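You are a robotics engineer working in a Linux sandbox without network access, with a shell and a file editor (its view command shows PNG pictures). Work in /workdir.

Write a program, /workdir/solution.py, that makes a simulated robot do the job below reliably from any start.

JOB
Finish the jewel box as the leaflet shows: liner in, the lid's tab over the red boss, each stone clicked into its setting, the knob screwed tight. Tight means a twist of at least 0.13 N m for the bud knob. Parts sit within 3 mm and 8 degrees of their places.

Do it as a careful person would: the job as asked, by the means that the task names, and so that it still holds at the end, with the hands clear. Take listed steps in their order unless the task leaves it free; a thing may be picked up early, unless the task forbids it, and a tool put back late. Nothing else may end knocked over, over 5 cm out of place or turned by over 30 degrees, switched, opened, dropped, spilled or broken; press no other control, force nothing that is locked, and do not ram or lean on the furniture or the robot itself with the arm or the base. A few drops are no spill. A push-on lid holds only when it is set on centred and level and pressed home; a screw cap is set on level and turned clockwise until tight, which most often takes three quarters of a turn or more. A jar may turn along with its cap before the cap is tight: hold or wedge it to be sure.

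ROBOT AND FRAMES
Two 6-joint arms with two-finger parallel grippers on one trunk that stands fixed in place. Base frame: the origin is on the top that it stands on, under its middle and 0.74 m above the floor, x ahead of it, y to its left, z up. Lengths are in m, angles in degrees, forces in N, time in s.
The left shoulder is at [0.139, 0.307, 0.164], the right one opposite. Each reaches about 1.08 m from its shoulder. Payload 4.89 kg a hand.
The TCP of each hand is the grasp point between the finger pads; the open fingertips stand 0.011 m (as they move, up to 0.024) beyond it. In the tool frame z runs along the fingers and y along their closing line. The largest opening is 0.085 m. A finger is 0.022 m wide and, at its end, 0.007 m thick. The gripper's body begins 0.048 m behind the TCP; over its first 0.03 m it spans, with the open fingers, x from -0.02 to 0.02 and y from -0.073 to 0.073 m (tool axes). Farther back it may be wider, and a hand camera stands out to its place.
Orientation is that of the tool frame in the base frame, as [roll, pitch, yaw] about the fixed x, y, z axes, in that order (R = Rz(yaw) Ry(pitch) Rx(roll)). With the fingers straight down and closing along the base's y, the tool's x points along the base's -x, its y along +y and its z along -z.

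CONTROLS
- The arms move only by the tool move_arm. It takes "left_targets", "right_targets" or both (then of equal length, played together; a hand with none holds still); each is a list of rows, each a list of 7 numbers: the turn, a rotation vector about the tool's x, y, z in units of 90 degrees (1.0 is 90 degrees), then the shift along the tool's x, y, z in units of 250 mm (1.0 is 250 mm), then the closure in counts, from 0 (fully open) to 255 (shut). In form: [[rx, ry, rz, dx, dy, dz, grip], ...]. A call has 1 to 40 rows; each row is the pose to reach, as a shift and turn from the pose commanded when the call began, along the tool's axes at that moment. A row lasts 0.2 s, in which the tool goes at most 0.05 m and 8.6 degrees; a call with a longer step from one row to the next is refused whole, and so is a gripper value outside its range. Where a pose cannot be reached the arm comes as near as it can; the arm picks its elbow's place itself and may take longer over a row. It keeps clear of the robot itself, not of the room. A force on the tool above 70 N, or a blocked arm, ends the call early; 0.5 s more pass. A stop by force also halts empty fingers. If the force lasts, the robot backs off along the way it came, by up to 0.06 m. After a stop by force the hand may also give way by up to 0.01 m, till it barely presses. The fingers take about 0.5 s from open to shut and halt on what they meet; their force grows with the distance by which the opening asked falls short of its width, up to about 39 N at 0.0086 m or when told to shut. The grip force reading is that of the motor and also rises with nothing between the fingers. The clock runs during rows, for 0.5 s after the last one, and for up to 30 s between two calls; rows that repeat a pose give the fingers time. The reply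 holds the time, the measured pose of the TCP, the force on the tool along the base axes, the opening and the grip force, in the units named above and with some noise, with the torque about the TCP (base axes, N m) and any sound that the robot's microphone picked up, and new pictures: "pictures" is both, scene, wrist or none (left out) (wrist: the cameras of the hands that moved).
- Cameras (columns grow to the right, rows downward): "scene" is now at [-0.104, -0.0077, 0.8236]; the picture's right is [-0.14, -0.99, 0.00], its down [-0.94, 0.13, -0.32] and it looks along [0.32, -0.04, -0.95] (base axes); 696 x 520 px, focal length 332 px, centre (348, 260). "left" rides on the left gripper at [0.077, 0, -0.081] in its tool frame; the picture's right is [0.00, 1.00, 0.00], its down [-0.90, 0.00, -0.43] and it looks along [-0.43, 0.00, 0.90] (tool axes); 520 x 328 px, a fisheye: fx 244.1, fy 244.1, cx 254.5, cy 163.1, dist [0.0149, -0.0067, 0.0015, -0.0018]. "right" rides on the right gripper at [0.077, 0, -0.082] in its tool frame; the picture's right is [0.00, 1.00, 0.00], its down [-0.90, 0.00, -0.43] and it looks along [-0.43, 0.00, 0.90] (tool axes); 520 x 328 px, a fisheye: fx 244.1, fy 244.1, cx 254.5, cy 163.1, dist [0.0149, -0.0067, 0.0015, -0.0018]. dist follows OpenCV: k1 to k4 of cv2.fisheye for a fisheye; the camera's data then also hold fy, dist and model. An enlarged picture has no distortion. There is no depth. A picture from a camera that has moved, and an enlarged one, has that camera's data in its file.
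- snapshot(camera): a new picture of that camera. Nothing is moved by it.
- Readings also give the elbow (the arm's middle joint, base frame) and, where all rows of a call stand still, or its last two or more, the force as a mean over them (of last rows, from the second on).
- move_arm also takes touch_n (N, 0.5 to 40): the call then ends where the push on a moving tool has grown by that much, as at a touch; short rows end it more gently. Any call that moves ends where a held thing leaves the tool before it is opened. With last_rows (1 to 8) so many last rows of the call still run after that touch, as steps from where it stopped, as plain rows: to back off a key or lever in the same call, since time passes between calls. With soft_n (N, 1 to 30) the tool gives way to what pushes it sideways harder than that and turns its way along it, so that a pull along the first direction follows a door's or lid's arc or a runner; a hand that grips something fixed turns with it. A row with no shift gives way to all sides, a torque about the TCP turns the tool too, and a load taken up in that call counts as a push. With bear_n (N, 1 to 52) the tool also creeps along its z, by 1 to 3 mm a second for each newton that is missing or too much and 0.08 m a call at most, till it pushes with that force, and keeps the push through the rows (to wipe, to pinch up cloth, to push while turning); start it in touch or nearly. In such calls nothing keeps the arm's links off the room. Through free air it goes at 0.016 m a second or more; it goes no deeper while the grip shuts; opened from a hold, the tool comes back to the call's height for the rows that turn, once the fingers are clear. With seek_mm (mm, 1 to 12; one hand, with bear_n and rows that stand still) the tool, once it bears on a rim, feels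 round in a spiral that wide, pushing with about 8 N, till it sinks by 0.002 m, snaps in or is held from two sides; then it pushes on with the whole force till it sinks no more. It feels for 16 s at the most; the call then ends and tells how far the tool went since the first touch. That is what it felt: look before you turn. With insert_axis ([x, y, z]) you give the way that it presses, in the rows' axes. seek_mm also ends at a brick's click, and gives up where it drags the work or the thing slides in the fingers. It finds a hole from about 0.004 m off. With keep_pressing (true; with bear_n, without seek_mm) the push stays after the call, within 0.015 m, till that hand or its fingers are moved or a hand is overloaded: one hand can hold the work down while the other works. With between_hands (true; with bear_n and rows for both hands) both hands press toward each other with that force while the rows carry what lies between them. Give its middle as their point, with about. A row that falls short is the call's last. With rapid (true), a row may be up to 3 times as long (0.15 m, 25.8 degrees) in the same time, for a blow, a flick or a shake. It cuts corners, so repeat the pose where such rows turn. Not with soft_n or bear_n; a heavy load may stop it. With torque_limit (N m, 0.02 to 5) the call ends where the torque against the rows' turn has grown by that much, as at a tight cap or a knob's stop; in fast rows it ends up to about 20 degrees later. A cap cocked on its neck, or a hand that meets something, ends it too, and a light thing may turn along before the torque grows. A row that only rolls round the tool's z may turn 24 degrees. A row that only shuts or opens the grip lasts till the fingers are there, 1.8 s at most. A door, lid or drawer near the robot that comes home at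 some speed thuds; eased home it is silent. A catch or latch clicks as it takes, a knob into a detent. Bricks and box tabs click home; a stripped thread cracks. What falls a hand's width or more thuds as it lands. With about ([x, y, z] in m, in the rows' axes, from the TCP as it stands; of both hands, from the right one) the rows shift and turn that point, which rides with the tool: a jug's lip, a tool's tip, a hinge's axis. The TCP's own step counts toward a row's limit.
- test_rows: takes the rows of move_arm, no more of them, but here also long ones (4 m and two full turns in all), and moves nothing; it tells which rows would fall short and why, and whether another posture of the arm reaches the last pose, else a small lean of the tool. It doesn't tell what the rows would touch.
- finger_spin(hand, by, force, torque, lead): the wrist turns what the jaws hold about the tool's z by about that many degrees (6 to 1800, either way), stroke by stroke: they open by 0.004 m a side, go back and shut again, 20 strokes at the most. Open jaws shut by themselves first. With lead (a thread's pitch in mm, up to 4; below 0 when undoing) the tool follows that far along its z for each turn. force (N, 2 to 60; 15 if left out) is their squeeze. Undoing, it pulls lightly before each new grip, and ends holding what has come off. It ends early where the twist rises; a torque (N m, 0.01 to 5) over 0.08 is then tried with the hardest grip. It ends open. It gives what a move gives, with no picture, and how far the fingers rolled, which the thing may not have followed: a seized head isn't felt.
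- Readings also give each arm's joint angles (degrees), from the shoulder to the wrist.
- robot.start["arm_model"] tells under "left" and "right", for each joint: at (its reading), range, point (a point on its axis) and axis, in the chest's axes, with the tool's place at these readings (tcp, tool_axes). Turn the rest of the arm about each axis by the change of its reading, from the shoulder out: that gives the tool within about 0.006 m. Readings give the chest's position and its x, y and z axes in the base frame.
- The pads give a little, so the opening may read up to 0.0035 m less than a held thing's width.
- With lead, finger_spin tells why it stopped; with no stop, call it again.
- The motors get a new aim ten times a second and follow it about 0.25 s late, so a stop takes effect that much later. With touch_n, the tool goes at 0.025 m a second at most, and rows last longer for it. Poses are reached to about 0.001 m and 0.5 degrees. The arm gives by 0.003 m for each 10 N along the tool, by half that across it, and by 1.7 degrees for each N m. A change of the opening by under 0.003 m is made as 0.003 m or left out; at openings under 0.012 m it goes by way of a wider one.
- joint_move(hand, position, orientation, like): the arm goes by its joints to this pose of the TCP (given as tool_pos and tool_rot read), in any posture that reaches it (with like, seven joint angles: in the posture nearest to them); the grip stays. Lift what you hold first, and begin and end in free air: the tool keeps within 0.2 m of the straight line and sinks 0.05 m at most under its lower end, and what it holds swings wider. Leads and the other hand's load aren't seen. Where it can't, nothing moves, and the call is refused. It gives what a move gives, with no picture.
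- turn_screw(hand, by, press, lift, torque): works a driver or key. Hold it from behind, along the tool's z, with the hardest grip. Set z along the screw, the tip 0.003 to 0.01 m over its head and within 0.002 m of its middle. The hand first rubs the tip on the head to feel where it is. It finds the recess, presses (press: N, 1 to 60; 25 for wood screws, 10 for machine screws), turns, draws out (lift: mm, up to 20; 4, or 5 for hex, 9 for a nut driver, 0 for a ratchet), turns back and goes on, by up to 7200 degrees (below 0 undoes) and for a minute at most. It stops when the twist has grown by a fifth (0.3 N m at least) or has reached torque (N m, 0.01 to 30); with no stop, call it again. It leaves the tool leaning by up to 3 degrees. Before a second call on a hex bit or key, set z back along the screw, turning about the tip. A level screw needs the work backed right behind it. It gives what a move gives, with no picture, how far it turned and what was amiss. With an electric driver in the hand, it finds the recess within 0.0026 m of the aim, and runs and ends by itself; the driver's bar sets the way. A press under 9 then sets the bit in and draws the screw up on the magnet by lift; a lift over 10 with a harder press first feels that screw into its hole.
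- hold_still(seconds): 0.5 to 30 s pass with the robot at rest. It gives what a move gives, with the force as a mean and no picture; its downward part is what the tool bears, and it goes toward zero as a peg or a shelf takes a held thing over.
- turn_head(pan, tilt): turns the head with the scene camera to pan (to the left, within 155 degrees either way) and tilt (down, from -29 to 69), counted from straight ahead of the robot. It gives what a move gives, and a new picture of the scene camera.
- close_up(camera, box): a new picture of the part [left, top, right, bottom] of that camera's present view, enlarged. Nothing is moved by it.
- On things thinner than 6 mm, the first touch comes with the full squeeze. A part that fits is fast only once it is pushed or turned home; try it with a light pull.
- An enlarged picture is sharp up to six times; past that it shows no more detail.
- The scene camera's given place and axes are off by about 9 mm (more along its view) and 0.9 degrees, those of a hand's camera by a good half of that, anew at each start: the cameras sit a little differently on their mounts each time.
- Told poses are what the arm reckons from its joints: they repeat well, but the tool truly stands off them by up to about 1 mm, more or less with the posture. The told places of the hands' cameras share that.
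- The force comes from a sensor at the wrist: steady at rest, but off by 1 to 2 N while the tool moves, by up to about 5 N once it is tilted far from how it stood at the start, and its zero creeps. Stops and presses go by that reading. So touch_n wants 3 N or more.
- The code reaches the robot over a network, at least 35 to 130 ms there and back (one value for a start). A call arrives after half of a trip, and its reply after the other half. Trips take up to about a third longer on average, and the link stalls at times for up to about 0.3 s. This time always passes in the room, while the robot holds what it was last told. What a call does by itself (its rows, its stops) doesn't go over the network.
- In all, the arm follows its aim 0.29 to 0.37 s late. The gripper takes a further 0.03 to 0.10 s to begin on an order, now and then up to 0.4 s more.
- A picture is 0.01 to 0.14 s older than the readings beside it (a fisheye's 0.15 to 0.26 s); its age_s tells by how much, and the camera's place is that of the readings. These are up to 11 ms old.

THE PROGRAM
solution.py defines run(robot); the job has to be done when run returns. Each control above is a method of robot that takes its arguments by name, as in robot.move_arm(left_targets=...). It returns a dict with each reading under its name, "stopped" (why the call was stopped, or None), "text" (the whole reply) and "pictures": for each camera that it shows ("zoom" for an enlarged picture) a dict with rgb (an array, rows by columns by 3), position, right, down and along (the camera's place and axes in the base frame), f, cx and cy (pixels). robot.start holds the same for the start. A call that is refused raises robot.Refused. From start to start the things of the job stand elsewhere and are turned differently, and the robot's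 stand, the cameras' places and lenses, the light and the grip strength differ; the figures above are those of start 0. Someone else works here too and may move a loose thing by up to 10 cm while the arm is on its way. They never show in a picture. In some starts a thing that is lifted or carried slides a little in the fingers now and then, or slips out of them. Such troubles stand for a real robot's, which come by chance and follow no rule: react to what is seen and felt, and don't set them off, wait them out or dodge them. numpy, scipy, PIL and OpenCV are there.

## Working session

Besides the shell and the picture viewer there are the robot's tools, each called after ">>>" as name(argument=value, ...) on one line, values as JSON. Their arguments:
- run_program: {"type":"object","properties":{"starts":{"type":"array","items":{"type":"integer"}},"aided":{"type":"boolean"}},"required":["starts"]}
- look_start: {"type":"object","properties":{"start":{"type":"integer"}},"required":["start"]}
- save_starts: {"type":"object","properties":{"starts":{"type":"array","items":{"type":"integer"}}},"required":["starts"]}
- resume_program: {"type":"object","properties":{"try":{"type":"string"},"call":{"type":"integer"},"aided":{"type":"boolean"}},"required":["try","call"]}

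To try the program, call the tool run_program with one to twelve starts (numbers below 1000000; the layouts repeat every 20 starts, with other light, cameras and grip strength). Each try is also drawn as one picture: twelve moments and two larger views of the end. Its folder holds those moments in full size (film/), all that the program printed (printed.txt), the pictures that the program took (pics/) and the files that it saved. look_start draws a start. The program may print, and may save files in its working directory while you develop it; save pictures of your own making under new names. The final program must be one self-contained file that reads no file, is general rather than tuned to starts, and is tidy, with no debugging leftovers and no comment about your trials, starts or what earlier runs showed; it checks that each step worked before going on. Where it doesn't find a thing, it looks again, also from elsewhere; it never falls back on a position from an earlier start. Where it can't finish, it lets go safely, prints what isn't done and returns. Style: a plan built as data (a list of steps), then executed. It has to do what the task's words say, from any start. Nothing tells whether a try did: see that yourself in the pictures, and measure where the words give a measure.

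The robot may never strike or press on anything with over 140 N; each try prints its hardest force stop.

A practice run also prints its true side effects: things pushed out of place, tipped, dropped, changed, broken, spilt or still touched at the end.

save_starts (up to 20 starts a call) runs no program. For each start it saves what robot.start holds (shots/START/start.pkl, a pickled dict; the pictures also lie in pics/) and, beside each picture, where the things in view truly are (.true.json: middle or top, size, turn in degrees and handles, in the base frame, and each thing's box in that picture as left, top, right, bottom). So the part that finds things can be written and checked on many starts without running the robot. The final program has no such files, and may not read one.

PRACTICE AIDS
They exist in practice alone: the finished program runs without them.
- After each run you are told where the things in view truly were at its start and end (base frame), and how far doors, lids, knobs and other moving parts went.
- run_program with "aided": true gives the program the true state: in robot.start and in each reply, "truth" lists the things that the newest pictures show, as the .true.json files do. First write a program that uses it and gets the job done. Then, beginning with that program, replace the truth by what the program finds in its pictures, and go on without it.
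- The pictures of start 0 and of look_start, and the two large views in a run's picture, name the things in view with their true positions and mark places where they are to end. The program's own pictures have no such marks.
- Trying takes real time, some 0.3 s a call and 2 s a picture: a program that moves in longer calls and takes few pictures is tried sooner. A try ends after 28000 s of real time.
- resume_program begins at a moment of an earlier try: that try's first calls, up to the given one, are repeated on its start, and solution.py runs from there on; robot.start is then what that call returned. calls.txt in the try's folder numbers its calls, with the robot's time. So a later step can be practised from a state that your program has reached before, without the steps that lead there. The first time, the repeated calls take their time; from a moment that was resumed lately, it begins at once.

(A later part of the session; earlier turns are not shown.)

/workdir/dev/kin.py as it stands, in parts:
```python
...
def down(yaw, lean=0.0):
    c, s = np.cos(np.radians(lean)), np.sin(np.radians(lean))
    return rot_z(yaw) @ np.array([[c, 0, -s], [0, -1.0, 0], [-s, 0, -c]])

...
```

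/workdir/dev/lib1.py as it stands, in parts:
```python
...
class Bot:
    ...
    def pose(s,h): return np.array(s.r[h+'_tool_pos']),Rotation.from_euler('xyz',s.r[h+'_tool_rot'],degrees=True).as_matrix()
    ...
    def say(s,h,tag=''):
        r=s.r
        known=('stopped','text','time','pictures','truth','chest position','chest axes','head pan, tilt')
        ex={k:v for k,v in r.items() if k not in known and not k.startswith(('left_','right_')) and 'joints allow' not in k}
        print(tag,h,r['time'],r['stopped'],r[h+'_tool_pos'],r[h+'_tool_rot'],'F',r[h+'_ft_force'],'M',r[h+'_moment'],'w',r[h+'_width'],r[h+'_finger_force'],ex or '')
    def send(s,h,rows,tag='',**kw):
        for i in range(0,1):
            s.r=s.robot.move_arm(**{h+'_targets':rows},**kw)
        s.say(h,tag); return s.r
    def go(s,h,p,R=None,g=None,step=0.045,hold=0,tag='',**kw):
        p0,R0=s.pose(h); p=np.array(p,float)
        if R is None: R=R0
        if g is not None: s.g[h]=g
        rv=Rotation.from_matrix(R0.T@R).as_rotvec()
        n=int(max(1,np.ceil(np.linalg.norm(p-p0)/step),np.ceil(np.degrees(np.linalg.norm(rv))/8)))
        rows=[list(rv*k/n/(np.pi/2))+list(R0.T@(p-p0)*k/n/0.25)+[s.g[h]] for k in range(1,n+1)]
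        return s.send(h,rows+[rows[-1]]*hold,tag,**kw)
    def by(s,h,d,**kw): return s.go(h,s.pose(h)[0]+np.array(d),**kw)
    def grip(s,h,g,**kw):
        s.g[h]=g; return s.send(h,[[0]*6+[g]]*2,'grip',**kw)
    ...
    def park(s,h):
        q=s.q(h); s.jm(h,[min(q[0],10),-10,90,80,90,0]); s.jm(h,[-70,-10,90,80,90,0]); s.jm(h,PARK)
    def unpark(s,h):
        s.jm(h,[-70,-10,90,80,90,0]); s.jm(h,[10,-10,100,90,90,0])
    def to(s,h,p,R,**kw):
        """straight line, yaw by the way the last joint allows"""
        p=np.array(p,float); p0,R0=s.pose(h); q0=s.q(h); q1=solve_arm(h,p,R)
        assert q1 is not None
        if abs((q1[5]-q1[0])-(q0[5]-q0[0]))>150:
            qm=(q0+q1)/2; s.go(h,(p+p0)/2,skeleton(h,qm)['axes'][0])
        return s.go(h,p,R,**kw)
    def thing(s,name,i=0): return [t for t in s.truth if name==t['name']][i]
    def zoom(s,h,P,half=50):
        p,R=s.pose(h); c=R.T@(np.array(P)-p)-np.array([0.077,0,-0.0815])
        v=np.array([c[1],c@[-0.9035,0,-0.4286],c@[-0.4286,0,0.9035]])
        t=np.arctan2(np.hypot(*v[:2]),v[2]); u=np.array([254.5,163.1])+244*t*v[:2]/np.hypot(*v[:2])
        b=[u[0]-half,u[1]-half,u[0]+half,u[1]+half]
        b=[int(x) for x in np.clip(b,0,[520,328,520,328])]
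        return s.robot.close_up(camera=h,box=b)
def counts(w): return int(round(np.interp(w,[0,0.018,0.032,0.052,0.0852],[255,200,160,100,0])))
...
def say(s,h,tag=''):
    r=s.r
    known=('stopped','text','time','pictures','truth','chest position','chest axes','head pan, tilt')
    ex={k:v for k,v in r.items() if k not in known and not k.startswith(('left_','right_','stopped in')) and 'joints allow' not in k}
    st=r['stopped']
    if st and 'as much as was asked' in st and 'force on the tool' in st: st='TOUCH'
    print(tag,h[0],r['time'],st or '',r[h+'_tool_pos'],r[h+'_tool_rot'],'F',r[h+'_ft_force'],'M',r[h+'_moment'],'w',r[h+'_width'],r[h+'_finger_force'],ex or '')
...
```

View /workdir/tmp/m.png

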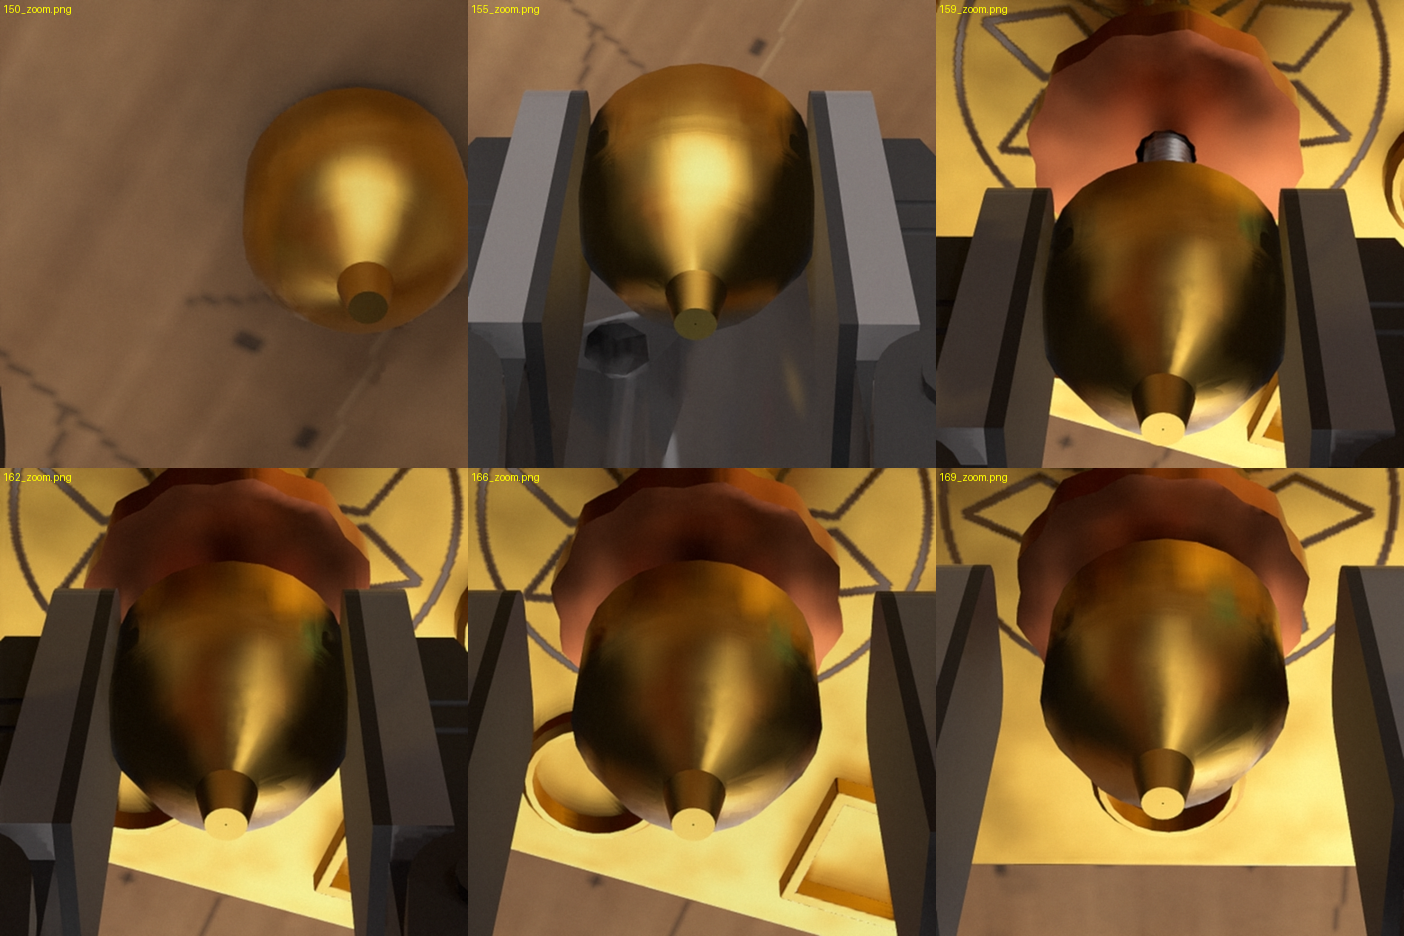

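```bash
cd /workdir; cat > dev/e4.py <<'E'
def run(robot):
    b=Bot(robot); h='right'
    print([l for l in robot.start['text'].split('\n') if not l.startswith(('left_','right_','chest','head'))])
    bx=np.array([0.131,0,0])
    for i in range(2):
        b.r=robot.finger_spin(hand=h,by=1800,force=30,torque=0.16,lead=1.0); b.say(h,'spin')
        print([l for l in b.r['text'].split('\n') if not l.startswith(('left_','right_','chest','head'))])
    b.zoom(h,bx+[0,0,0.08],45)
    b.grip(h,255)
    for i in range(4):
        b.send(h,[[0,0,k*2/90,0,0,0,255] for k in range(1,6)]+[[0,0,10/90,0,0,0,255]]*3,'twist',torque_limit=0.25)
    b.grip(h,counts(0.045))
    b.by(h,[0,0,0.06],pictures='both')
    print([t for t in b.r['truth'] if 'jewel' in t['name'] or 'knob' in t['name']])
E
cat dev/kin.py dev/lib1.py dev/e4.py > solution.py
```

```text
(no output)
```

>>> resume_program(try="runs/013_start1", call=134, aided=true)

```text
start 1: the program ran to its end; ended at 356 s after 10 calls; force stops 0; side effects: none; picture: runs/014_start1/film.png
truly, at the start (base frame, m): velvet liner middle [0.218, -0.179, 0.013], turned 53.0 degrees; jewel box lid middle [0.027, -0.201, 0.02], turned 87.0 degrees; lotus collar middle [-0.041, 0.094, 0.004], turned 71.0 degrees; square turquoise stone middle [0.127, 0.121, 0.007], turned 55.0 degrees; square turquoise stone middle [0.246, 0.058, 0.007], turned 141.0 degrees; square turquoise stone middle [0.271, 0.146, 0.007], turned 91.0 degrees; square turquoise stone middle [0.248, 0.357, 0.007], turned 120.0 degrees; round coral stone middle [0.282, 0.101, 0.008], turned 45.0 degrees; round coral stone middle [0.118, 0.196, 0.008], turned 133.0 degrees; round lapis stone middle [0.18, 0.181, 0.008], turned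 96.0 degrees; round lapis stone middle [0.163, 0.375, 0.008], turned 116.0 degrees; bud knob middle [0.081, 0.251, 0.014], turned 89.0 degrees; jewel box middle [0.131, 0.0, 0.02], turned 90.0 degrees
truly, at the end (base frame, m): jewel box lid middle [0.139, 0.0, 0.054], turned 90.0 degrees; lotus collar middle [0.13, 0.0, 0.061], turned -19.0 degrees; square turquoise stone middle [0.175, 0.045, 0.052], turned 1.0 degrees; square turquoise stone middle [0.246, 0.058, 0.007], turned 141.0 degrees; square turquoise stone middle [0.271, 0.146, 0.007], turned 91.0 degrees; square turquoise stone middle [0.248, 0.357, 0.007], turned 120.0 degrees; round coral stone middle [0.282, 0.101, 0.008], turned 45.0 degrees; round coral stone middle [0.118, 0.196, 0.008], turned 133.0 degrees; round lapis stone middle [0.18, 0.181, 0.008], turned 96.0 degrees; round lapis stone middle [0.163, 0.375, 0.008], turned 116.0 degrees; bud knob middle [0.131, 0.0, 0.079], turned -115.0 degrees; jewel box middle [0.132, 0.0, 0.02], turned 90.0 degrees; leaflet middle [-0.241, 0.011, 0.133], turned 94.0 degrees
['time: 266.4', 'fingers rolled: 920.0', 'strokes: 6']
spin r 336.2 the twist at the wrist rose to the torque asked for [0.1309, -0.0005, 0.0886] [-179.9, 0.4, 147.3] F [0.7, 0.3, -0.2] M [-0.05, 0.11, 0.0] w 0.038 0.0 {'fingers rolled': 846.0, 'strokes': 7}
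['time: 336.2', 'fingers rolled: 846.0', 'strokes: 7', 'stopped: the twist at the wrist rose to the torque asked for']
spin r 348.1 the twist at the wrist rose to the torque asked for [0.1311, -0.0006, 0.0886] [-180.0, 0.3, 141.1] F [-0.1, 0.0, -0.4] M [-0.02, -0.03, -0.01] w 0.0376 0.1 {'fingers rolled': 1.0, 'strokes': 2}
['time: 348.1', 'fingers rolled: 1.0', 'strokes: 2', 'stopped: the twist at the wrist rose to the torque asked for']
grip r 349.4  [0.131, -0.0007, 0.0888] [-179.9, 0.3, 141.1] F [0.8, 0.4, -0.1] M [-0.1, -0.01, -0.08] w 0.0252 44.7 
twist r 350.6 stopped in row 4 (right hand): the torque grew by the amount asked; the commanded pose is now the measured one [0.1311, -0.0007, 0.0888] [-180.0, 0.3, 138.5] F [0.8, 0.8, 0.6] M [0.04, 0.11, -0.31] w 0.0252 45.1 
twist r 351.8 stopped in row 3 (right hand): the torque grew by the amount asked; the commanded pose is now the measured one [0.1311, -0.0008, 0.0887] [179.9, 0.3, 136.3] F [0.6, 0.6, 0.3] M [0.07, -0.03, -0.04] w 0.0252 44.6 
twist r 352.9 stopped in row 3 (right hand): the torque grew by the amount asked; the commanded pose is now the measured one [0.131, -0.0008, 0.0887] [179.9, 0.2, 134.6] F [0.2, 0.1, 0.2] M [0.1, 0.0, -0.07] w 0.0252 45.0 
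twist r 354.0 stopped in row 3 (right hand): the torque grew by the amount asked; the commanded pose is now the measured one [0.131, -0.0008, 0.0887] [179.9, 0.2, 133.1] F [0.3, -0.2, 0.4] M [0.0, 0.05, -0.1] w 0.0256 44.6 
grip r 355.2  [0.131, -0.0008, 0.0886] [179.9, 0.2, 133.6] F [0.0, 0.3, -0.2] M [-0.05, -0.01, 0.0] w 0.0448 0.0 
 r 356.3  [0.131, -0.0009, 0.1488] [179.9, 0.2, 133.6] F [0.6, 0.7, -0.6] M [-0.1, 0.1, -0.03] w 0.0448 0.1 
[{'name': 'jewel box lid', 'centre': [0.139, 0.0, 0.054], 'size': [0.132, 0.148, 0.04], 'yaw': 90.0, 'tilt': 0, 'foot_top_z': [0.034, 0.074]}, {'name': 'bud knob', 'centre': [0.131, 0.0, 0.079], 'size': [0.026, 0.026, 0.028], 'yaw': -115.0, 'tilt': 0, 'foot_top_z': [0.065, 0.093]}, {'name': 'jewel box', 'centre': [0.132, 0.0, 0.02], 'size': [0.128, 0.13, 0.04], 'yaw': 90.0, 'tilt': 0, 'foot_top_z': [0.0, 0.04]}]
```

```bash
cd /workdir; cat > dev/e5.py <<'E'
def run(robot):
    b=Bot(robot)
    out=[]
    def shot(h,box,tag):
        r=robot.close_up(camera=h,box=box) if box else robot.snapshot(camera=h)
        p=r['pictures']['zoom' if box else h]
        out.append(dict(pic=p,hand=h,tag=tag,pose=b.pose(h) if h!='scene' else None,width=b.r.get(h+'_width'),truth=r.get('truth')))
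        return r
    b.park('right')
    h='left'
    b.to(h,[0.35,0.15,0.25],down(180),g=0)
    for yaw,z in ((250,0.12),(160,0.17),(70,0.12),(-20,0.17)):
        b.to(h,[0.21,0.11,z],down(yaw),hold=2); r=shot(h,[110,0,400,240],'cal'); 
    print(list(r.keys()))
    bx=np.array(b.thing('jewel box')['centre'])*[1,1,0]
    b.to(h,bx+[0.02,0,0.14],down(0),hold=2); shot(h,[150,40,360,250],'box')
    b.to(h,bx+[0,0,0.14],down(90),hold=2); shot(h,[150,40,360,250],'box')
    b.to(h,[0.13,-0.2,0.2],down(0),hold=2); shot(h,None,'wide'); shot(h,[110,0,400,240],'wide')
    c=np.array(b.thing('velvet liner')['centre'])*[1,1,0]; y=b.thing('velvet liner')['yaw']
    b.to(h,c+[0,0,0.1],down(y),hold=2); shot(h,[150,40,360,250],'liner')
    b.to(h,c+[0,0,0.1],down(y-80),hold=2); shot(h,[150,40,360,250],'liner')
    c=np.array(b.thing('jewel box lid')['centre'])*[1,1,0]; y=b.thing('jewel box lid')['yaw']-90
    b.to(h,c+[0,0,0.09],down(y),hold=2); shot(h,[150,40,360,250],'lid'); shot(h,[180,50,330,200],'lid')
    b.to(h,c+[0,0.0,0.09],down(y+70),hold=2); shot(h,[150,40,360,250],'lid')
    b.to(h,[0.2,-0.1,0.17],down(0))
    if abs(bx[1])<0.01:
        b.go(h,[0.066,0,0.16],g=255)
        b.go(h,[0.066,0,0.10],touch_n=3,tag='bracket',hold=2); shot(h,[180,120,330,270],'bracket')
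        b.go(h,[0.066,0,0.16])
    b.go(h,[0.25,0.05,0.2],down(45),g=0)
    b.go(h,[0.4,0.2,0.25],down(120))
    b.park('left')
    shot('scene',[180,200,360,380],'scene');shot('scene',[310,200,510,390],'scene')
    b.unpark('right'); h='right'
    for yaw,z in ((110,0.12),(200,0.17),(290,0.12),(380,0.17)):
        b.to(h,[0.16,0.17,z],down(yaw),hold=2); shot(h,[110,0,400,240],'cal'); shot(h,None,'wide')
    for name in ('square turquoise stone','round coral stone','lotus collar','bud knob'):
        c=np.array(b.thing(name)['centre'])*[1,1,0]
        if name[0] in 'lb' and (c[0]<0.03 or c[1]>0.26): continue
        for yaw,lean,z in ((360,0,0.06),(290,0,0.06),(360,-30,0.055)):
            b.to(h,c+[0,0,z],down(yaw,lean),hold=2); r=b.zoom(h,c+[0,0,0.01],42)
            out.append(dict(pic=r['pictures']['zoom'],hand=h,tag=name,pose=b.pose(h),width=b.r.get(h+'_width'),truth=r.get('truth')))
        b.by(h,[0,0,0.06])
    import pickle; pickle.dump(out,open('views.pkl','wb'))
E
cat dev/kin.py dev/lib1.py dev/e5.py > solution.py
```

```text
(no output)
```

>>> run_program(starts=[1,0], aided=true)

```text
start 1: the program ran to its end; ended at 109 s after 75 calls; force stops 0; side effects: none; picture: runs/015_start1/film.png
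truly, at the start (base frame, m): velvet liner middle [0.218, -0.179, 0.013], turned 53.0 degrees; jewel box lid middle [0.027, -0.201, 0.02], turned 87.0 degrees; lotus collar middle [-0.041, 0.094, 0.004], turned 71.0 degrees; square turquoise stone middle [0.127, 0.121, 0.007], turned 55.0 degrees; square turquoise stone middle [0.246, 0.058, 0.007], turned 141.0 degrees; square turquoise stone middle [0.271, 0.146, 0.007], turned 91.0 degrees; square turquoise stone middle [0.248, 0.357, 0.007], turned 120.0 degrees; round coral stone middle [0.282, 0.101, 0.008], turned 45.0 degrees; round coral stone middle [0.118, 0.196, 0.008], turned 133.0 degrees; round lapis stone middle [0.18, 0.181, 0.008], turned 96.0 degrees; round lapis stone middle [0.163, 0.375, 0.008], turned 116.0 degrees; bud knob middle [0.081, 0.251, 0.014], turned 89.0 degrees; jewel box middle [0.131, 0.0, 0.02], turned 90.0 degrees
truly, at the end (base frame, m): velvet liner middle [0.218, -0.179, 0.013], turned 53.0 degrees; jewel box lid middle [0.027, -0.201, 0.02], turned 87.0 degrees; lotus collar middle [-0.041, 0.094, 0.004], turned 71.0 degrees; square turquoise stone middle [0.127, 0.121, 0.007], turned 55.0 degrees; square turquoise stone middle [0.246, 0.058, 0.007], turned 141.0 degrees; square turquoise stone middle [0.271, 0.146, 0.007], turned 91.0 degrees; square turquoise stone middle [0.248, 0.357, 0.007], turned 120.0 degrees; round coral stone middle [0.282, 0.101, 0.008], turned 45.0 degrees; round coral stone middle [0.118, 0.196, 0.008], turned 133.0 degrees; round lapis stone middle [0.18, 0.181, 0.008], turned 96.0 degrees; round lapis stone middle [0.163, 0.375, 0.008], turned 116.0 degrees; bud knob middle [0.081, 0.251, 0.014], turned 89.0 degrees; jewel box middle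 [0.131, 0.0, 0.02], turned 90.0 degrees; leaflet middle [-0.241, 0.011, 0.133], turned 94.0 degrees
5, -0.05, 0.02] w 0.0852 0.0 
jm l 57.4  [0.4427, 0.2161, 0.4087] [-180.0, -0.2, 169.9] F [0.5, -0.2, -0.1] M [0.01, 0.05, 0.0] w 0.0852 0.2 
jm l 60.0  [0.3263, 0.7617, 0.4091] [-179.8, -0.1, -109.9] F [0.4, -0.7, 0.1] M [0.09, 0.04, 0.02] w 0.0852 0.0 
jm l 62.4  [-0.1726, 0.7084, 0.4978] [179.9, -0.1, -30.0] F [0.2, 0.3, 0.4] M [-0.03, 0.02, 0.02] w 0.0852 0.2 
jm r 65.2  [0.3271, -0.7617, 0.4089] [-179.9, 0.1, 110.1] F [-0.7, 0.7, -0.6] M [-0.12, -0.09, 0.01] w 0.0852 0.0 
jm r 67.6  [0.448, -0.2151, 0.3402] [-179.9, 0.1, -169.9] F [0.2, -0.5, -0.6] M [0.07, 0.04, 0.02] w 0.0852 0.0 
 r 71.1  [0.1605, 0.1703, 0.1215] [-179.9, 0.1, 110.0] F [-0.2, -0.1, 0.3] M [0.01, -0.03, 0.02] w 0.0852 0.1 
 r 74.7  [0.1602, 0.1697, 0.17] [179.7, 0.0, -160.2] F [0.2, 0.6, -0.1] M [-0.1, 0.04, 0.0] w 0.0852 0.0 
 r 78.3  [0.1605, 0.1702, 0.1194] [179.9, -0.2, -69.9] F [0.7, 0.3, 0.0] M [-0.05, 0.11, 0.01] w 0.0852 0.0 
 r 82.0  [0.1602, 0.1699, 0.1709] [-180.0, 0.0, 20.1] F [0.6, 0.5, -0.6] M [-0.07, 0.09, -0.01] w 0.0852 0.0 
 r 83.8  [0.1261, 0.1218, 0.0596] [-179.7, 0.0, 0.0] F [0.5, 1.1, 0.2] M [-0.14, 0.08, 0.01] w 0.0852 0.1 
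 r 86.7  [0.1268, 0.1211, 0.0597] [-179.9, -0.2, -70.1] F [0.2, -0.1, -0.1] M [0.01, 0.03, 0.0] w 0.0852 0.1 
 r 89.0  [0.1273, 0.1205, 0.0567] [-175.7, -21.0, -23.6] F [1.2, 1.2, -0.6] M [-0.18, 0.11, -0.09] w 0.0852 0.2 {'right hand out of reach, approached as far as the arm can': "row 8 (row 8: the arm would meet the robot's body; short by 0.001 m and 8.0 degrees)"}
 r 90.2  [0.1273, 0.1205, 0.1172] [-175.6, -21.0, -23.6] F [1.8, 1.1, -0.3] M [-0.16, 0.2, -0.11] w 0.0852 0.1 
 r 92.1  [0.2823, 0.1013, 0.0596] [180.0, 0.2, 0.4] F [-0.3, 0.1, -0.2] M [-0.03, -0.05, -0.02] w 0.0852 0.1 
 r 95.1  [0.2822, 0.1012, 0.0594] [180.0, 0.1, -70.1] F [-0.5, 0.6, -0.6] M [-0.09, -0.08, 0.02] w 0.0852 0.1 
 r 98.2  [0.2815, 0.1013, 0.0549] [179.6, -30.1, 0.2] F [2.5, 1.4, 0.6] M [-0.2, 0.35, -0.13] w 0.0852 0.0 
 r 99.4  [0.2817, 0.1008, 0.115] [179.7, -30.1, 0.2] F [2.0, 1.3, -0.2] M [-0.19, 0.22, -0.14] w 0.0852 0.1 
 r 101.6  [0.0814, 0.2509, 0.0605] [-179.9, 0.1, -0.1] F [1.0, 0.1, 0.2] M [-0.01, 0.14, 0.0] w 0.0852 0.0 
 r 104.6  [0.0804, 0.2516, 0.0603] [-179.8, 0.0, -69.9] F [0.8, 0.4, -0.8] M [-0.06, 0.12, 0.01] w 0.0852 0.0 
 r 107.8  [0.0811, 0.2514, 0.0549] [179.7, -29.9, 0.0] F [2.0, 0.9, 0.1] M [-0.15, 0.23, -0.07] w 0.0852 0.0 
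 r 108.9  [0.0811, 0.2505, 0.1152] [179.9, -29.9, 0.0] F [2.4, 0.8, -0.4] M [-0.11, 0.27, -0.11] w 0.0852 0.0

start 0: the program ran to its end; ended at 107 s after 71 calls; force stops 0; side effects: none; picture: runs/015_start0/film.png
truly, at the start (base frame, m): velvet liner middle [0.193, -0.253, 0.013], turned 77.0 degrees; jewel box lid middle [-0.024, -0.264, 0.02], turned 89.0 degrees; lotus collar middle [-0.019, 0.149, 0.004], turned 120.0 degrees; square turquoise stone middle [0.098, 0.097, 0.007], turned 81.0 degrees; square turquoise stone middle [0.265, 0.013, 0.007], turned 99.0 degrees; square turquoise stone middle [0.216, 0.113, 0.007], turned 128.0 degrees; square turquoise stone middle [0.095, 0.307, 0.007], turned 133.0 degrees; round coral stone middle [0.073, 0.163, 0.008], turned 78.0 degrees; round coral stone middle [0.249, 0.238, 0.008], turned 118.0 degrees; round lapis stone middle [0.156, 0.179, 0.008], turned 52.0 degrees; round lapis stone middle [0.16, 0.343, 0.008], turned 120.0 degrees; bud knob middle [0.066, 0.21, 0.014], turned 73.0 degrees; jewel box middle [0.131, -0.05, 0.02], turned 90.0 degrees
truly, at the end (base frame, m): velvet liner middle [0.193, -0.253, 0.013], turned 77.0 degrees; jewel box lid middle [-0.024, -0.264, 0.02], turned 89.0 degrees; lotus collar middle [-0.019, 0.149, 0.004], turned 120.0 degrees; square turquoise stone middle [0.098, 0.097, 0.007], turned 81.0 degrees; square turquoise stone middle [0.265, 0.013, 0.007], turned 99.0 degrees; square turquoise stone middle [0.216, 0.113, 0.007], turned 128.0 degrees; square turquoise stone middle [0.095, 0.307, 0.007], turned 133.0 degrees; round coral stone middle [0.073, 0.163, 0.008], turned 78.0 degrees; round coral stone middle [0.249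, 0.238, 0.008], turned 118.0 degrees; round lapis stone middle [0.156, 0.179, 0.008], turned 52.0 degrees; round lapis stone middle [0.16, 0.343, 0.008], turned 120.0 degrees; bud knob middle [0.066, 0.21, 0.014], turned 73.0 degrees; jewel box middle [0.131, -0.05, 0.02], turned 90.0 degrees; leaflet middle [-0.242, 0.027, 0.133], turned 86.0 degrees
] [-179.7, -0.1, -110.0] F [0.3, 0.1, -0.2] M [0.02, 0.04, -0.01] w 0.0852 0.0 
jm l 59.0  [-0.1723, 0.7084, 0.4987] [-179.8, 0.1, -29.9] F [0.1, 0.4, 0.2] M [-0.05, 0.01, 0.01] w 0.0852 0.1 
jm r 62.0  [0.3272, -0.7614, 0.4088] [180.0, 0.1, 109.9] F [-0.3, -0.9, -0.5] M [0.12, -0.05, -0.01] w 0.0852 0.2 
jm r 64.5  [0.4484, -0.2153, 0.3403] [-179.9, 0.1, -170.1] F [0.0, -0.4, -0.4] M [0.07, -0.02, 0.0] w 0.0852 0.0 
 r 68.0  [0.1592, 0.1696, 0.1212] [-179.7, -0.1, 110.1] F [0.3, -0.2, 0.1] M [0.04, 0.04, 0.0] w 0.0852 0.0 
 r 71.8  [0.1597, 0.1695, 0.1698] [180.0, 0.2, -160.1] F [-0.3, -0.1, -0.4] M [0.02, -0.04, -0.02] w 0.0852 0.0 
 r 75.5  [0.1598, 0.1704, 0.1203] [179.9, 0.0, -69.9] F [-0.5, 0.0, 0.0] M [0.02, -0.07, 0.02] w 0.0852 0.1 
 r 79.3  [0.1597, 0.1702, 0.1702] [-179.9, 0.0, 20.0] F [0.1, -0.1, -0.8] M [0.02, 0.01, -0.02] w 0.0852 0.1 
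 r 81.5  [0.0992, 0.0965, 0.0596] [180.0, -0.2, -0.1] F [-0.4, 0.2, -0.1] M [-0.01, -0.05, 0.01] w 0.0852 0.2 
 r 84.7  [0.0975, 0.0977, 0.0602] [-180.0, -0.2, -70.0] F [-0.6, -0.2, 0.0] M [0.04, -0.08, -0.02] w 0.0852 0.1 
 r 86.8  [0.0972, 0.0972, 0.0576] [-175.0, -14.7, -36.6] F [-0.1, 0.8, -0.3] M [-0.11, -0.02, -0.02] w 0.0852 0.0 {'right hand out of reach, approached as far as the arm can': "row 6 (row 6: the arm would meet the robot's body; short by 0.001 m and 8.0 degrees)"}
 r 88.0  [0.0979, 0.0968, 0.118] [-174.9, -14.6, -36.6] F [0.0, 0.5, -0.7] M [-0.08, -0.02, -0.04] w 0.0852 0.0 
 r 90.2  [0.0731, 0.1632, 0.0597] [179.8, 0.3, 0.1] F [-0.2, 0.0, -0.1] M [0.0, -0.03, 0.01] w 0.0852 0.0 
 r 93.2  [0.073, 0.1633, 0.0597] [-179.7, 0.0, -70.2] F [-0.4, -0.1, 0.0] M [0.03, -0.06, 0.0] w 0.0852 0.1 
 r 95.9  [0.073, 0.1625, 0.056] [-176.8, -24.2, -15.9] F [-0.8, 0.3, -0.4] M [-0.03, -0.12, -0.02] w 0.0852 0.0 {'right hand out of reach, approached as far as the arm can': "row 9 (row 9: the arm would meet the robot's body; short by 0.001 m and 8.0 degrees)"}
 r 97.2  [0.0731, 0.1626, 0.1161] [-176.7, -24.1, -15.9] F [0.0, 0.1, -0.8] M [-0.02, -0.04, -0.03] w 0.0852 0.1 
 r 99.1  [0.0654, 0.2097, 0.0603] [-179.8, -0.1, 0.2] F [-0.2, -0.6, -0.1] M [0.09, -0.04, 0.0] w 0.0852 0.1 
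 r 102.2  [0.0661, 0.2101, 0.0595] [179.9, -0.2, -70.1] F [-0.5, 0.0, -0.3] M [0.0, -0.07, 0.0] w 0.0852 0.1 
 r 105.4  [0.0661, 0.2107, 0.0551] [-179.8, -30.0, 0.2] F [0.0, 0.1, -0.4] M [0.0, -0.03, -0.01] w 0.0852 0.0 
 r 106.7  [0.0659, 0.2109, 0.1151] [-179.7, -29.9, 0.1] F [-0.1, 0.2, -1.3] M [-0.02, -0.11, -0.04] w 0.0852 0.0
```

```bash
cd /workdir; ls runs runs/015*; grep -h -E "bracket|\['" runs/015_start1/printed.txt | cut -c1-400
```

```text
runs:
002_start1
003_start0
004_start0
004_start1
004_start2
004_start3
005_start0
006_start0
007_start1
008_start1
009_start1
010_start1
011_start1
012_start1
013_start1
014_start1
015_start0
015_start1

runs/015_start0:
calls.txt
film
film.png
pics
printed.txt
solution.py
views.pkl

runs/015_start1:
calls.txt
film
film.png
pics
printed.txt
solution.py
views.pkl
['stopped', 'text', '1.31 times; it has an f, cx and cy of its own', 'truth', 'pictures']
bracket l 50.0  [0.0659, -0.0005, 0.0997] [179.9, 0.1, 0.1] F [0.3, 0.0, 0.6] M [-0.01, 0.02, 0.0] w 0.0 34.1 
```

```bash
cd /workdir; ls; ls dev runs; cat dev/kin.py; cat dev/lib1.py
```

```text
dev
pics
runs
shots
solution.py
start0
tmp
dev:
e1.py
e2.py
e3.py
e4.py
e5.py
evprobe.py
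kin.py
lib0.py
lib1.py
mkprobe.py
mont.py
tri.py

runs:
002_start1
003_start0
004_start0
004_start1
004_start2
004_start3
005_start0
006_start0
007_start1
008_start1
009_start1
010_start1
011_start1
012_start1
013_start1
014_start1
015_start0
015_start1
import numpy as np
from scipy.spatial.transform import Rotation

UP = np.array([0.0, 0.0, 1.0])
MIRROR = {"right": np.array([1.0, 1.0, 1.0]), "left": np.array([1.0, -1.0, 1.0])}
FOOT = np.array([0.06, -0.42, 0.0])
JOINT_LOW = np.array([-168.0, -93.0, 4.0, -64.0, -168.0, -171.0])
JOINT_HIGH = np.array([168.0, 110.0, 162.0, 271.0, 168.0, 171.0])

def rot_z(deg):
    c, s = np.cos(np.radians(deg)), np.sin(np.radians(deg))
    return np.array([[c, -s, 0], [s, c, 0], [0, 0, 1.0]])

def down(yaw, lean=0.0):
    c, s = np.cos(np.radians(lean)), np.sin(np.radians(lean))
    return rot_z(yaw) @ np.array([[c, 0, -s], [0, -1.0, 0], [-s, 0, -c]])

def skeleton(hand, q):
    q1, q2, q3, q4, q5, q6 = np.radians(np.atleast_2d(q)).T[:, :, None]
    out = np.cos(q1) * [1, 0, 0] + np.sin(q1) * [0, 1, 0]
    side = np.cross(UP, out)
    hub = FOOT + 0.164 * UP + 0 * out
    elbow = hub + 0.425 * (np.sin(q2) * out + np.cos(q2) * UP)
    wrist = elbow + 0.392 * (np.sin(q2 + q3) * out + np.cos(q2 + q3) * UP)
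    link = np.cos(q2 + q3 - q4) * out - np.sin(q2 + q3 - q4) * UP
    z = np.cos(q5) * side + np.sin(q5) * np.cross(side, link)
    x = -link * np.cos(q6) - np.cross(z, link) * np.sin(q6)
    tcp = wrist + 0.134 * side + 0.1 * link + 0.242 * z
    hub, side, elbow, wrist, link, x, z, tcp = (v * MIRROR[hand] for v in (hub, side, elbow, wrist, link, x, z, tcp))
    return dict(hub=hub, side=side, elbow=elbow, wrist=wrist, link=link, tcp=tcp, axes=np.stack([x, np.cross(z, x), z], -1))

def solve_arm(hand, p, R, flip=False):
    x, z = R[:, 0] * MIRROR[hand], R[:, 2] * MIRROR[hand]
    centre = p * MIRROR[hand] - 0.242 * z - FOOT - 0.164 * UP
    span = np.hypot(*centre[:2])
    if span < 0.14:
        return None
    q1 = np.arctan2(centre[1], centre[0]) - np.arcsin(0.134 / span)
    out = np.array([np.cos(q1), np.sin(q1), 0])
    side = np.cross(UP, out)
    q5 = np.arccos(z @ side) * (-1 if flip else 1)
    link = np.cross(z, side) / np.sin(q5)
    r, h = (centre - 0.1 * link) @ out, (centre - 0.1 * link)[2]
    bend = (r * r + h * h - 0.425 ** 2 - 0.392 ** 2) / (2 * 0.425 * 0.392)
    if abs(bend) > 1:
        return None
    q3 = np.arccos(bend)
    q2 = np.arctan2(r, h) - np.arctan2(0.392 * np.sin(q3), 0.425 + 0.392 * bend)
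    q4 = (q2 + q3 - np.arctan2(-link[2], link @ out) + 1.3) % (2 * np.pi) - 1.3
    q6 = np.arctan2(-x @ np.cross(z, link), -x @ link)
    q = np.degrees([q1, q2, q3, q4, q5, q6])
    return q if np.all((q > JOINT_LOW) & (q < JOINT_HIGH)) else None

def limbs(hand, q, width=0.085):
    """capsules: name -> (a, b, radius)"""
    k = skeleton(hand, q)
    hub, side, elbow, wrist, link, tcp = (k[n] for n in ("hub", "side", "elbow", "wrist", "link", "tcp"))
    tool = lambda *v: tcp + k["axes"] @ np.array(v)
    half = width / 2
    knuckle = 0.040 + 0.25 * half
    c = {
        "foot": (hub - 0.164 * UP, hub - 0.15 * UP, 0.076),
        "column": (hub - 0.164 * UP, hub + 0.02 * UP, 0.06),
        "shoulder": (hub, hub + 0.158 * side, 0.06),
        "upper": (hub + 0.138 * side, elbow + 0.138 * side, 0.05),
        "elbow": (elbow + 0.007 * side, elbow + 0.15 * side, 0.056),
        "fore": (elbow + 0.007 * side, wrist + 0.007 * side, 0.04),
        "wrist1": (wrist - 0.013 * side, wrist + 0.13 * side, 0.04),
        "wrist2": (wrist + 0.134 * side - 0.02 * link, wrist + 0.134 * side + 0.11 * link, 0.04),
        "wrist3": (tool(0, 0, -0.262), tool(0, 0, -0.11), 0.04),
        "knuckles": (tool(0, -knuckle, -0.065), tool(0, knuckle, -0.065), 0.022),
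        "finger1": (tool(0, -knuckle, -0.055), tool(0, -half - 0.002, 0.005), 0.013),
        "finger2": (tool(0, knuckle, -0.055), tool(0, half + 0.002, 0.005), 0.013),
        "camera": (tool(0.03, 0, -0.11), tool(0.078, 0, -0.095), 0.025),
    }
    return c

def seg_dist(a, b, c, d):
    u, v, w = b - a, d - c, a - c
    dot = lambda x, y: (x * y).sum(-1)
    uu, vv, uv, uw, vw = dot(u, u), dot(v, v), dot(u, v), dot(u, w), dot(v, w)
    s = np.clip((uv * vw - vv * uw) / np.maximum(uu * vv - uv * uv, 1e-12), 0, 1)
    t = np.clip((uv * s + vw) / vv, 0, 1)
    s = np.clip((uv * t - uw) / uu, 0, 1)
    return np.linalg.norm(w + s[..., None] * u - t[..., None] * v, axis=-1)

MAST = {"mast": (np.array([0.0, 0, 0.12]), np.array([-0.16, 0, 0.8]), 0.018),
        "plinth": (np.array([0.0, 0, 0.0]), np.array([0.0, 0, 0.03]), 0.055),
        "neck": (np.array([0.0, 0, 0.0]), np.array([0.0, 0, 0.08]), 0.04)}
def gaps(hand, q, other_q, width=0.085):
    me = limbs(hand, q, width)
    ot = limbs("left" if hand == "right" else "right", other_q)
    out = {}
    names = list(me)
    for n in names[2:]:
        a, b, r = me[n]
        for m, (c, d, s) in list(MAST.items()) + [("o_" + k, v) for k, v in ot.items()]:
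            out[n, m] = seg_dist(a, b, c, d) - r - s
    for n in names[6:]:
        for m in names[:4] + (["fore"] if n in ("camera", "knuckles", "finger1", "finger2") else []):
            a, b, r = me[n]; c, d, s = me[m]
            out[n, m] = seg_dist(a, b, c, d) - r - s
    return out
import re
PARK=np.array([-150,-15,80,65,90,0.])
class Bot:
    def __init__(s,robot):
        s.robot=robot; s.r=robot.start; s.g={'left':0,'right':0}; s.truth=robot.start.get('truth')
    def pose(s,h): return np.array(s.r[h+'_tool_pos']),Rotation.from_euler('xyz',s.r[h+'_tool_rot'],degrees=True).as_matrix()
    def q(s,h):
        j=s.r[h+'_joint angles']; return np.array(j[:2]+j[3:])
    def row(s,h,p,R,g):
        p0,R0=s.pose(h)
        return list(Rotation.from_matrix(R0.T@R).as_rotvec()/(np.pi/2))+list(R0.T@(p-p0)/0.25)+[g]
    def say(s,h,tag=''):
        r=s.r
        known=('stopped','text','time','pictures','truth','chest position','chest axes','head pan, tilt')
        ex={k:v for k,v in r.items() if k not in known and not k.startswith(('left_','right_')) and 'joints allow' not in k}
        print(tag,h,r['time'],r['stopped'],r[h+'_tool_pos'],r[h+'_tool_rot'],'F',r[h+'_ft_force'],'M',r[h+'_moment'],'w',r[h+'_width'],r[h+'_finger_force'],ex or '')
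    def send(s,h,rows,tag='',**kw):
        for i in range(0,1):
            s.r=s.robot.move_arm(**{h+'_targets':rows},**kw)
        s.say(h,tag); return s.r
    def go(s,h,p,R=None,g=None,step=0.045,hold=0,tag='',**kw):
        p0,R0=s.pose(h); p=np.array(p,float)
        if R is None: R=R0
        if g is not None: s.g[h]=g
        rv=Rotation.from_matrix(R0.T@R).as_rotvec()
        n=int(max(1,np.ceil(np.linalg.norm(p-p0)/step),np.ceil(np.degrees(np.linalg.norm(rv))/8)))
        rows=[list(rv*k/n/(np.pi/2))+list(R0.T@(p-p0)*k/n/0.25)+[s.g[h]] for k in range(1,n+1)]
        return s.send(h,rows+[rows[-1]]*hold,tag,**kw)
    def by(s,h,d,**kw): return s.go(h,s.pose(h)[0]+np.array(d),**kw)
    def grip(s,h,g,**kw):
        s.g[h]=g; return s.send(h,[[0]*6+[g]]*2,'grip',**kw)
    def jm(s,h,q):
        k=skeleton(h,q)
        s.r=s.robot.joint_move(hand=h,position=list(k['tcp'][0]),orientation=list(Rotation.from_matrix(k['axes'][0]).as_euler('xyz',degrees=True)),like=list(q[:2])+[0]+list(q[2:]))
        s.say(h,'jm')
    def park(s,h):
        q=s.q(h); s.jm(h,[min(q[0],10),-10,90,80,90,0]); s.jm(h,[-70,-10,90,80,90,0]); s.jm(h,PARK)
    def unpark(s,h):
        s.jm(h,[-70,-10,90,80,90,0]); s.jm(h,[10,-10,100,90,90,0])
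    def to(s,h,p,R,**kw):
        """straight line, yaw by the way the last joint allows"""
        p=np.array(p,float); p0,R0=s.pose(h); q0=s.q(h); q1=solve_arm(h,p,R)
        assert q1 is not None
        if abs((q1[5]-q1[0])-(q0[5]-q0[0]))>150:
            qm=(q0+q1)/2; s.go(h,(p+p0)/2,skeleton(h,qm)['axes'][0])
        return s.go(h,p,R,**kw)
    def thing(s,name,i=0): return [t for t in s.truth if name==t['name']][i]
    def zoom(s,h,P,half=50):
        p,R=s.pose(h); c=R.T@(np.array(P)-p)-np.array([0.077,0,-0.0815])
        v=np.array([c[1],c@[-0.9035,0,-0.4286],c@[-0.4286,0,0.9035]])
        t=np.arctan2(np.hypot(*v[:2]),v[2]); u=np.array([254.5,163.1])+244*t*v[:2]/np.hypot(*v[:2])
        b=[u[0]-half,u[1]-half,u[0]+half,u[1]+half]
        b=[int(x) for x in np.clip(b,0,[520,328,520,328])]
        return s.robot.close_up(camera=h,box=b)
def counts(w): return int(round(np.interp(w,[0,0.018,0.032,0.052,0.0852],[255,200,160,100,0])))
_say=Bot.say
def say(s,h,tag=''):
    r=s.r
    known=('stopped','text','time','pictures','truth','chest position','chest axes','head pan, tilt')
    ex={k:v for k,v in r.items() if k not in known and not k.startswith(('left_','right_','stopped in')) and 'joints allow' not in k}
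    st=r['stopped']
    if st and 'as much as was asked' in st and 'force on the tool' in st: st='TOUCH'
    print(tag,h[0],r['time'],st or '',r[h+'_tool_pos'],r[h+'_tool_rot'],'F',r[h+'_ft_force'],'M',r[h+'_moment'],'w',r[h+'_width'],r[h+'_finger_force'],ex or '')
Bot.say=say
```

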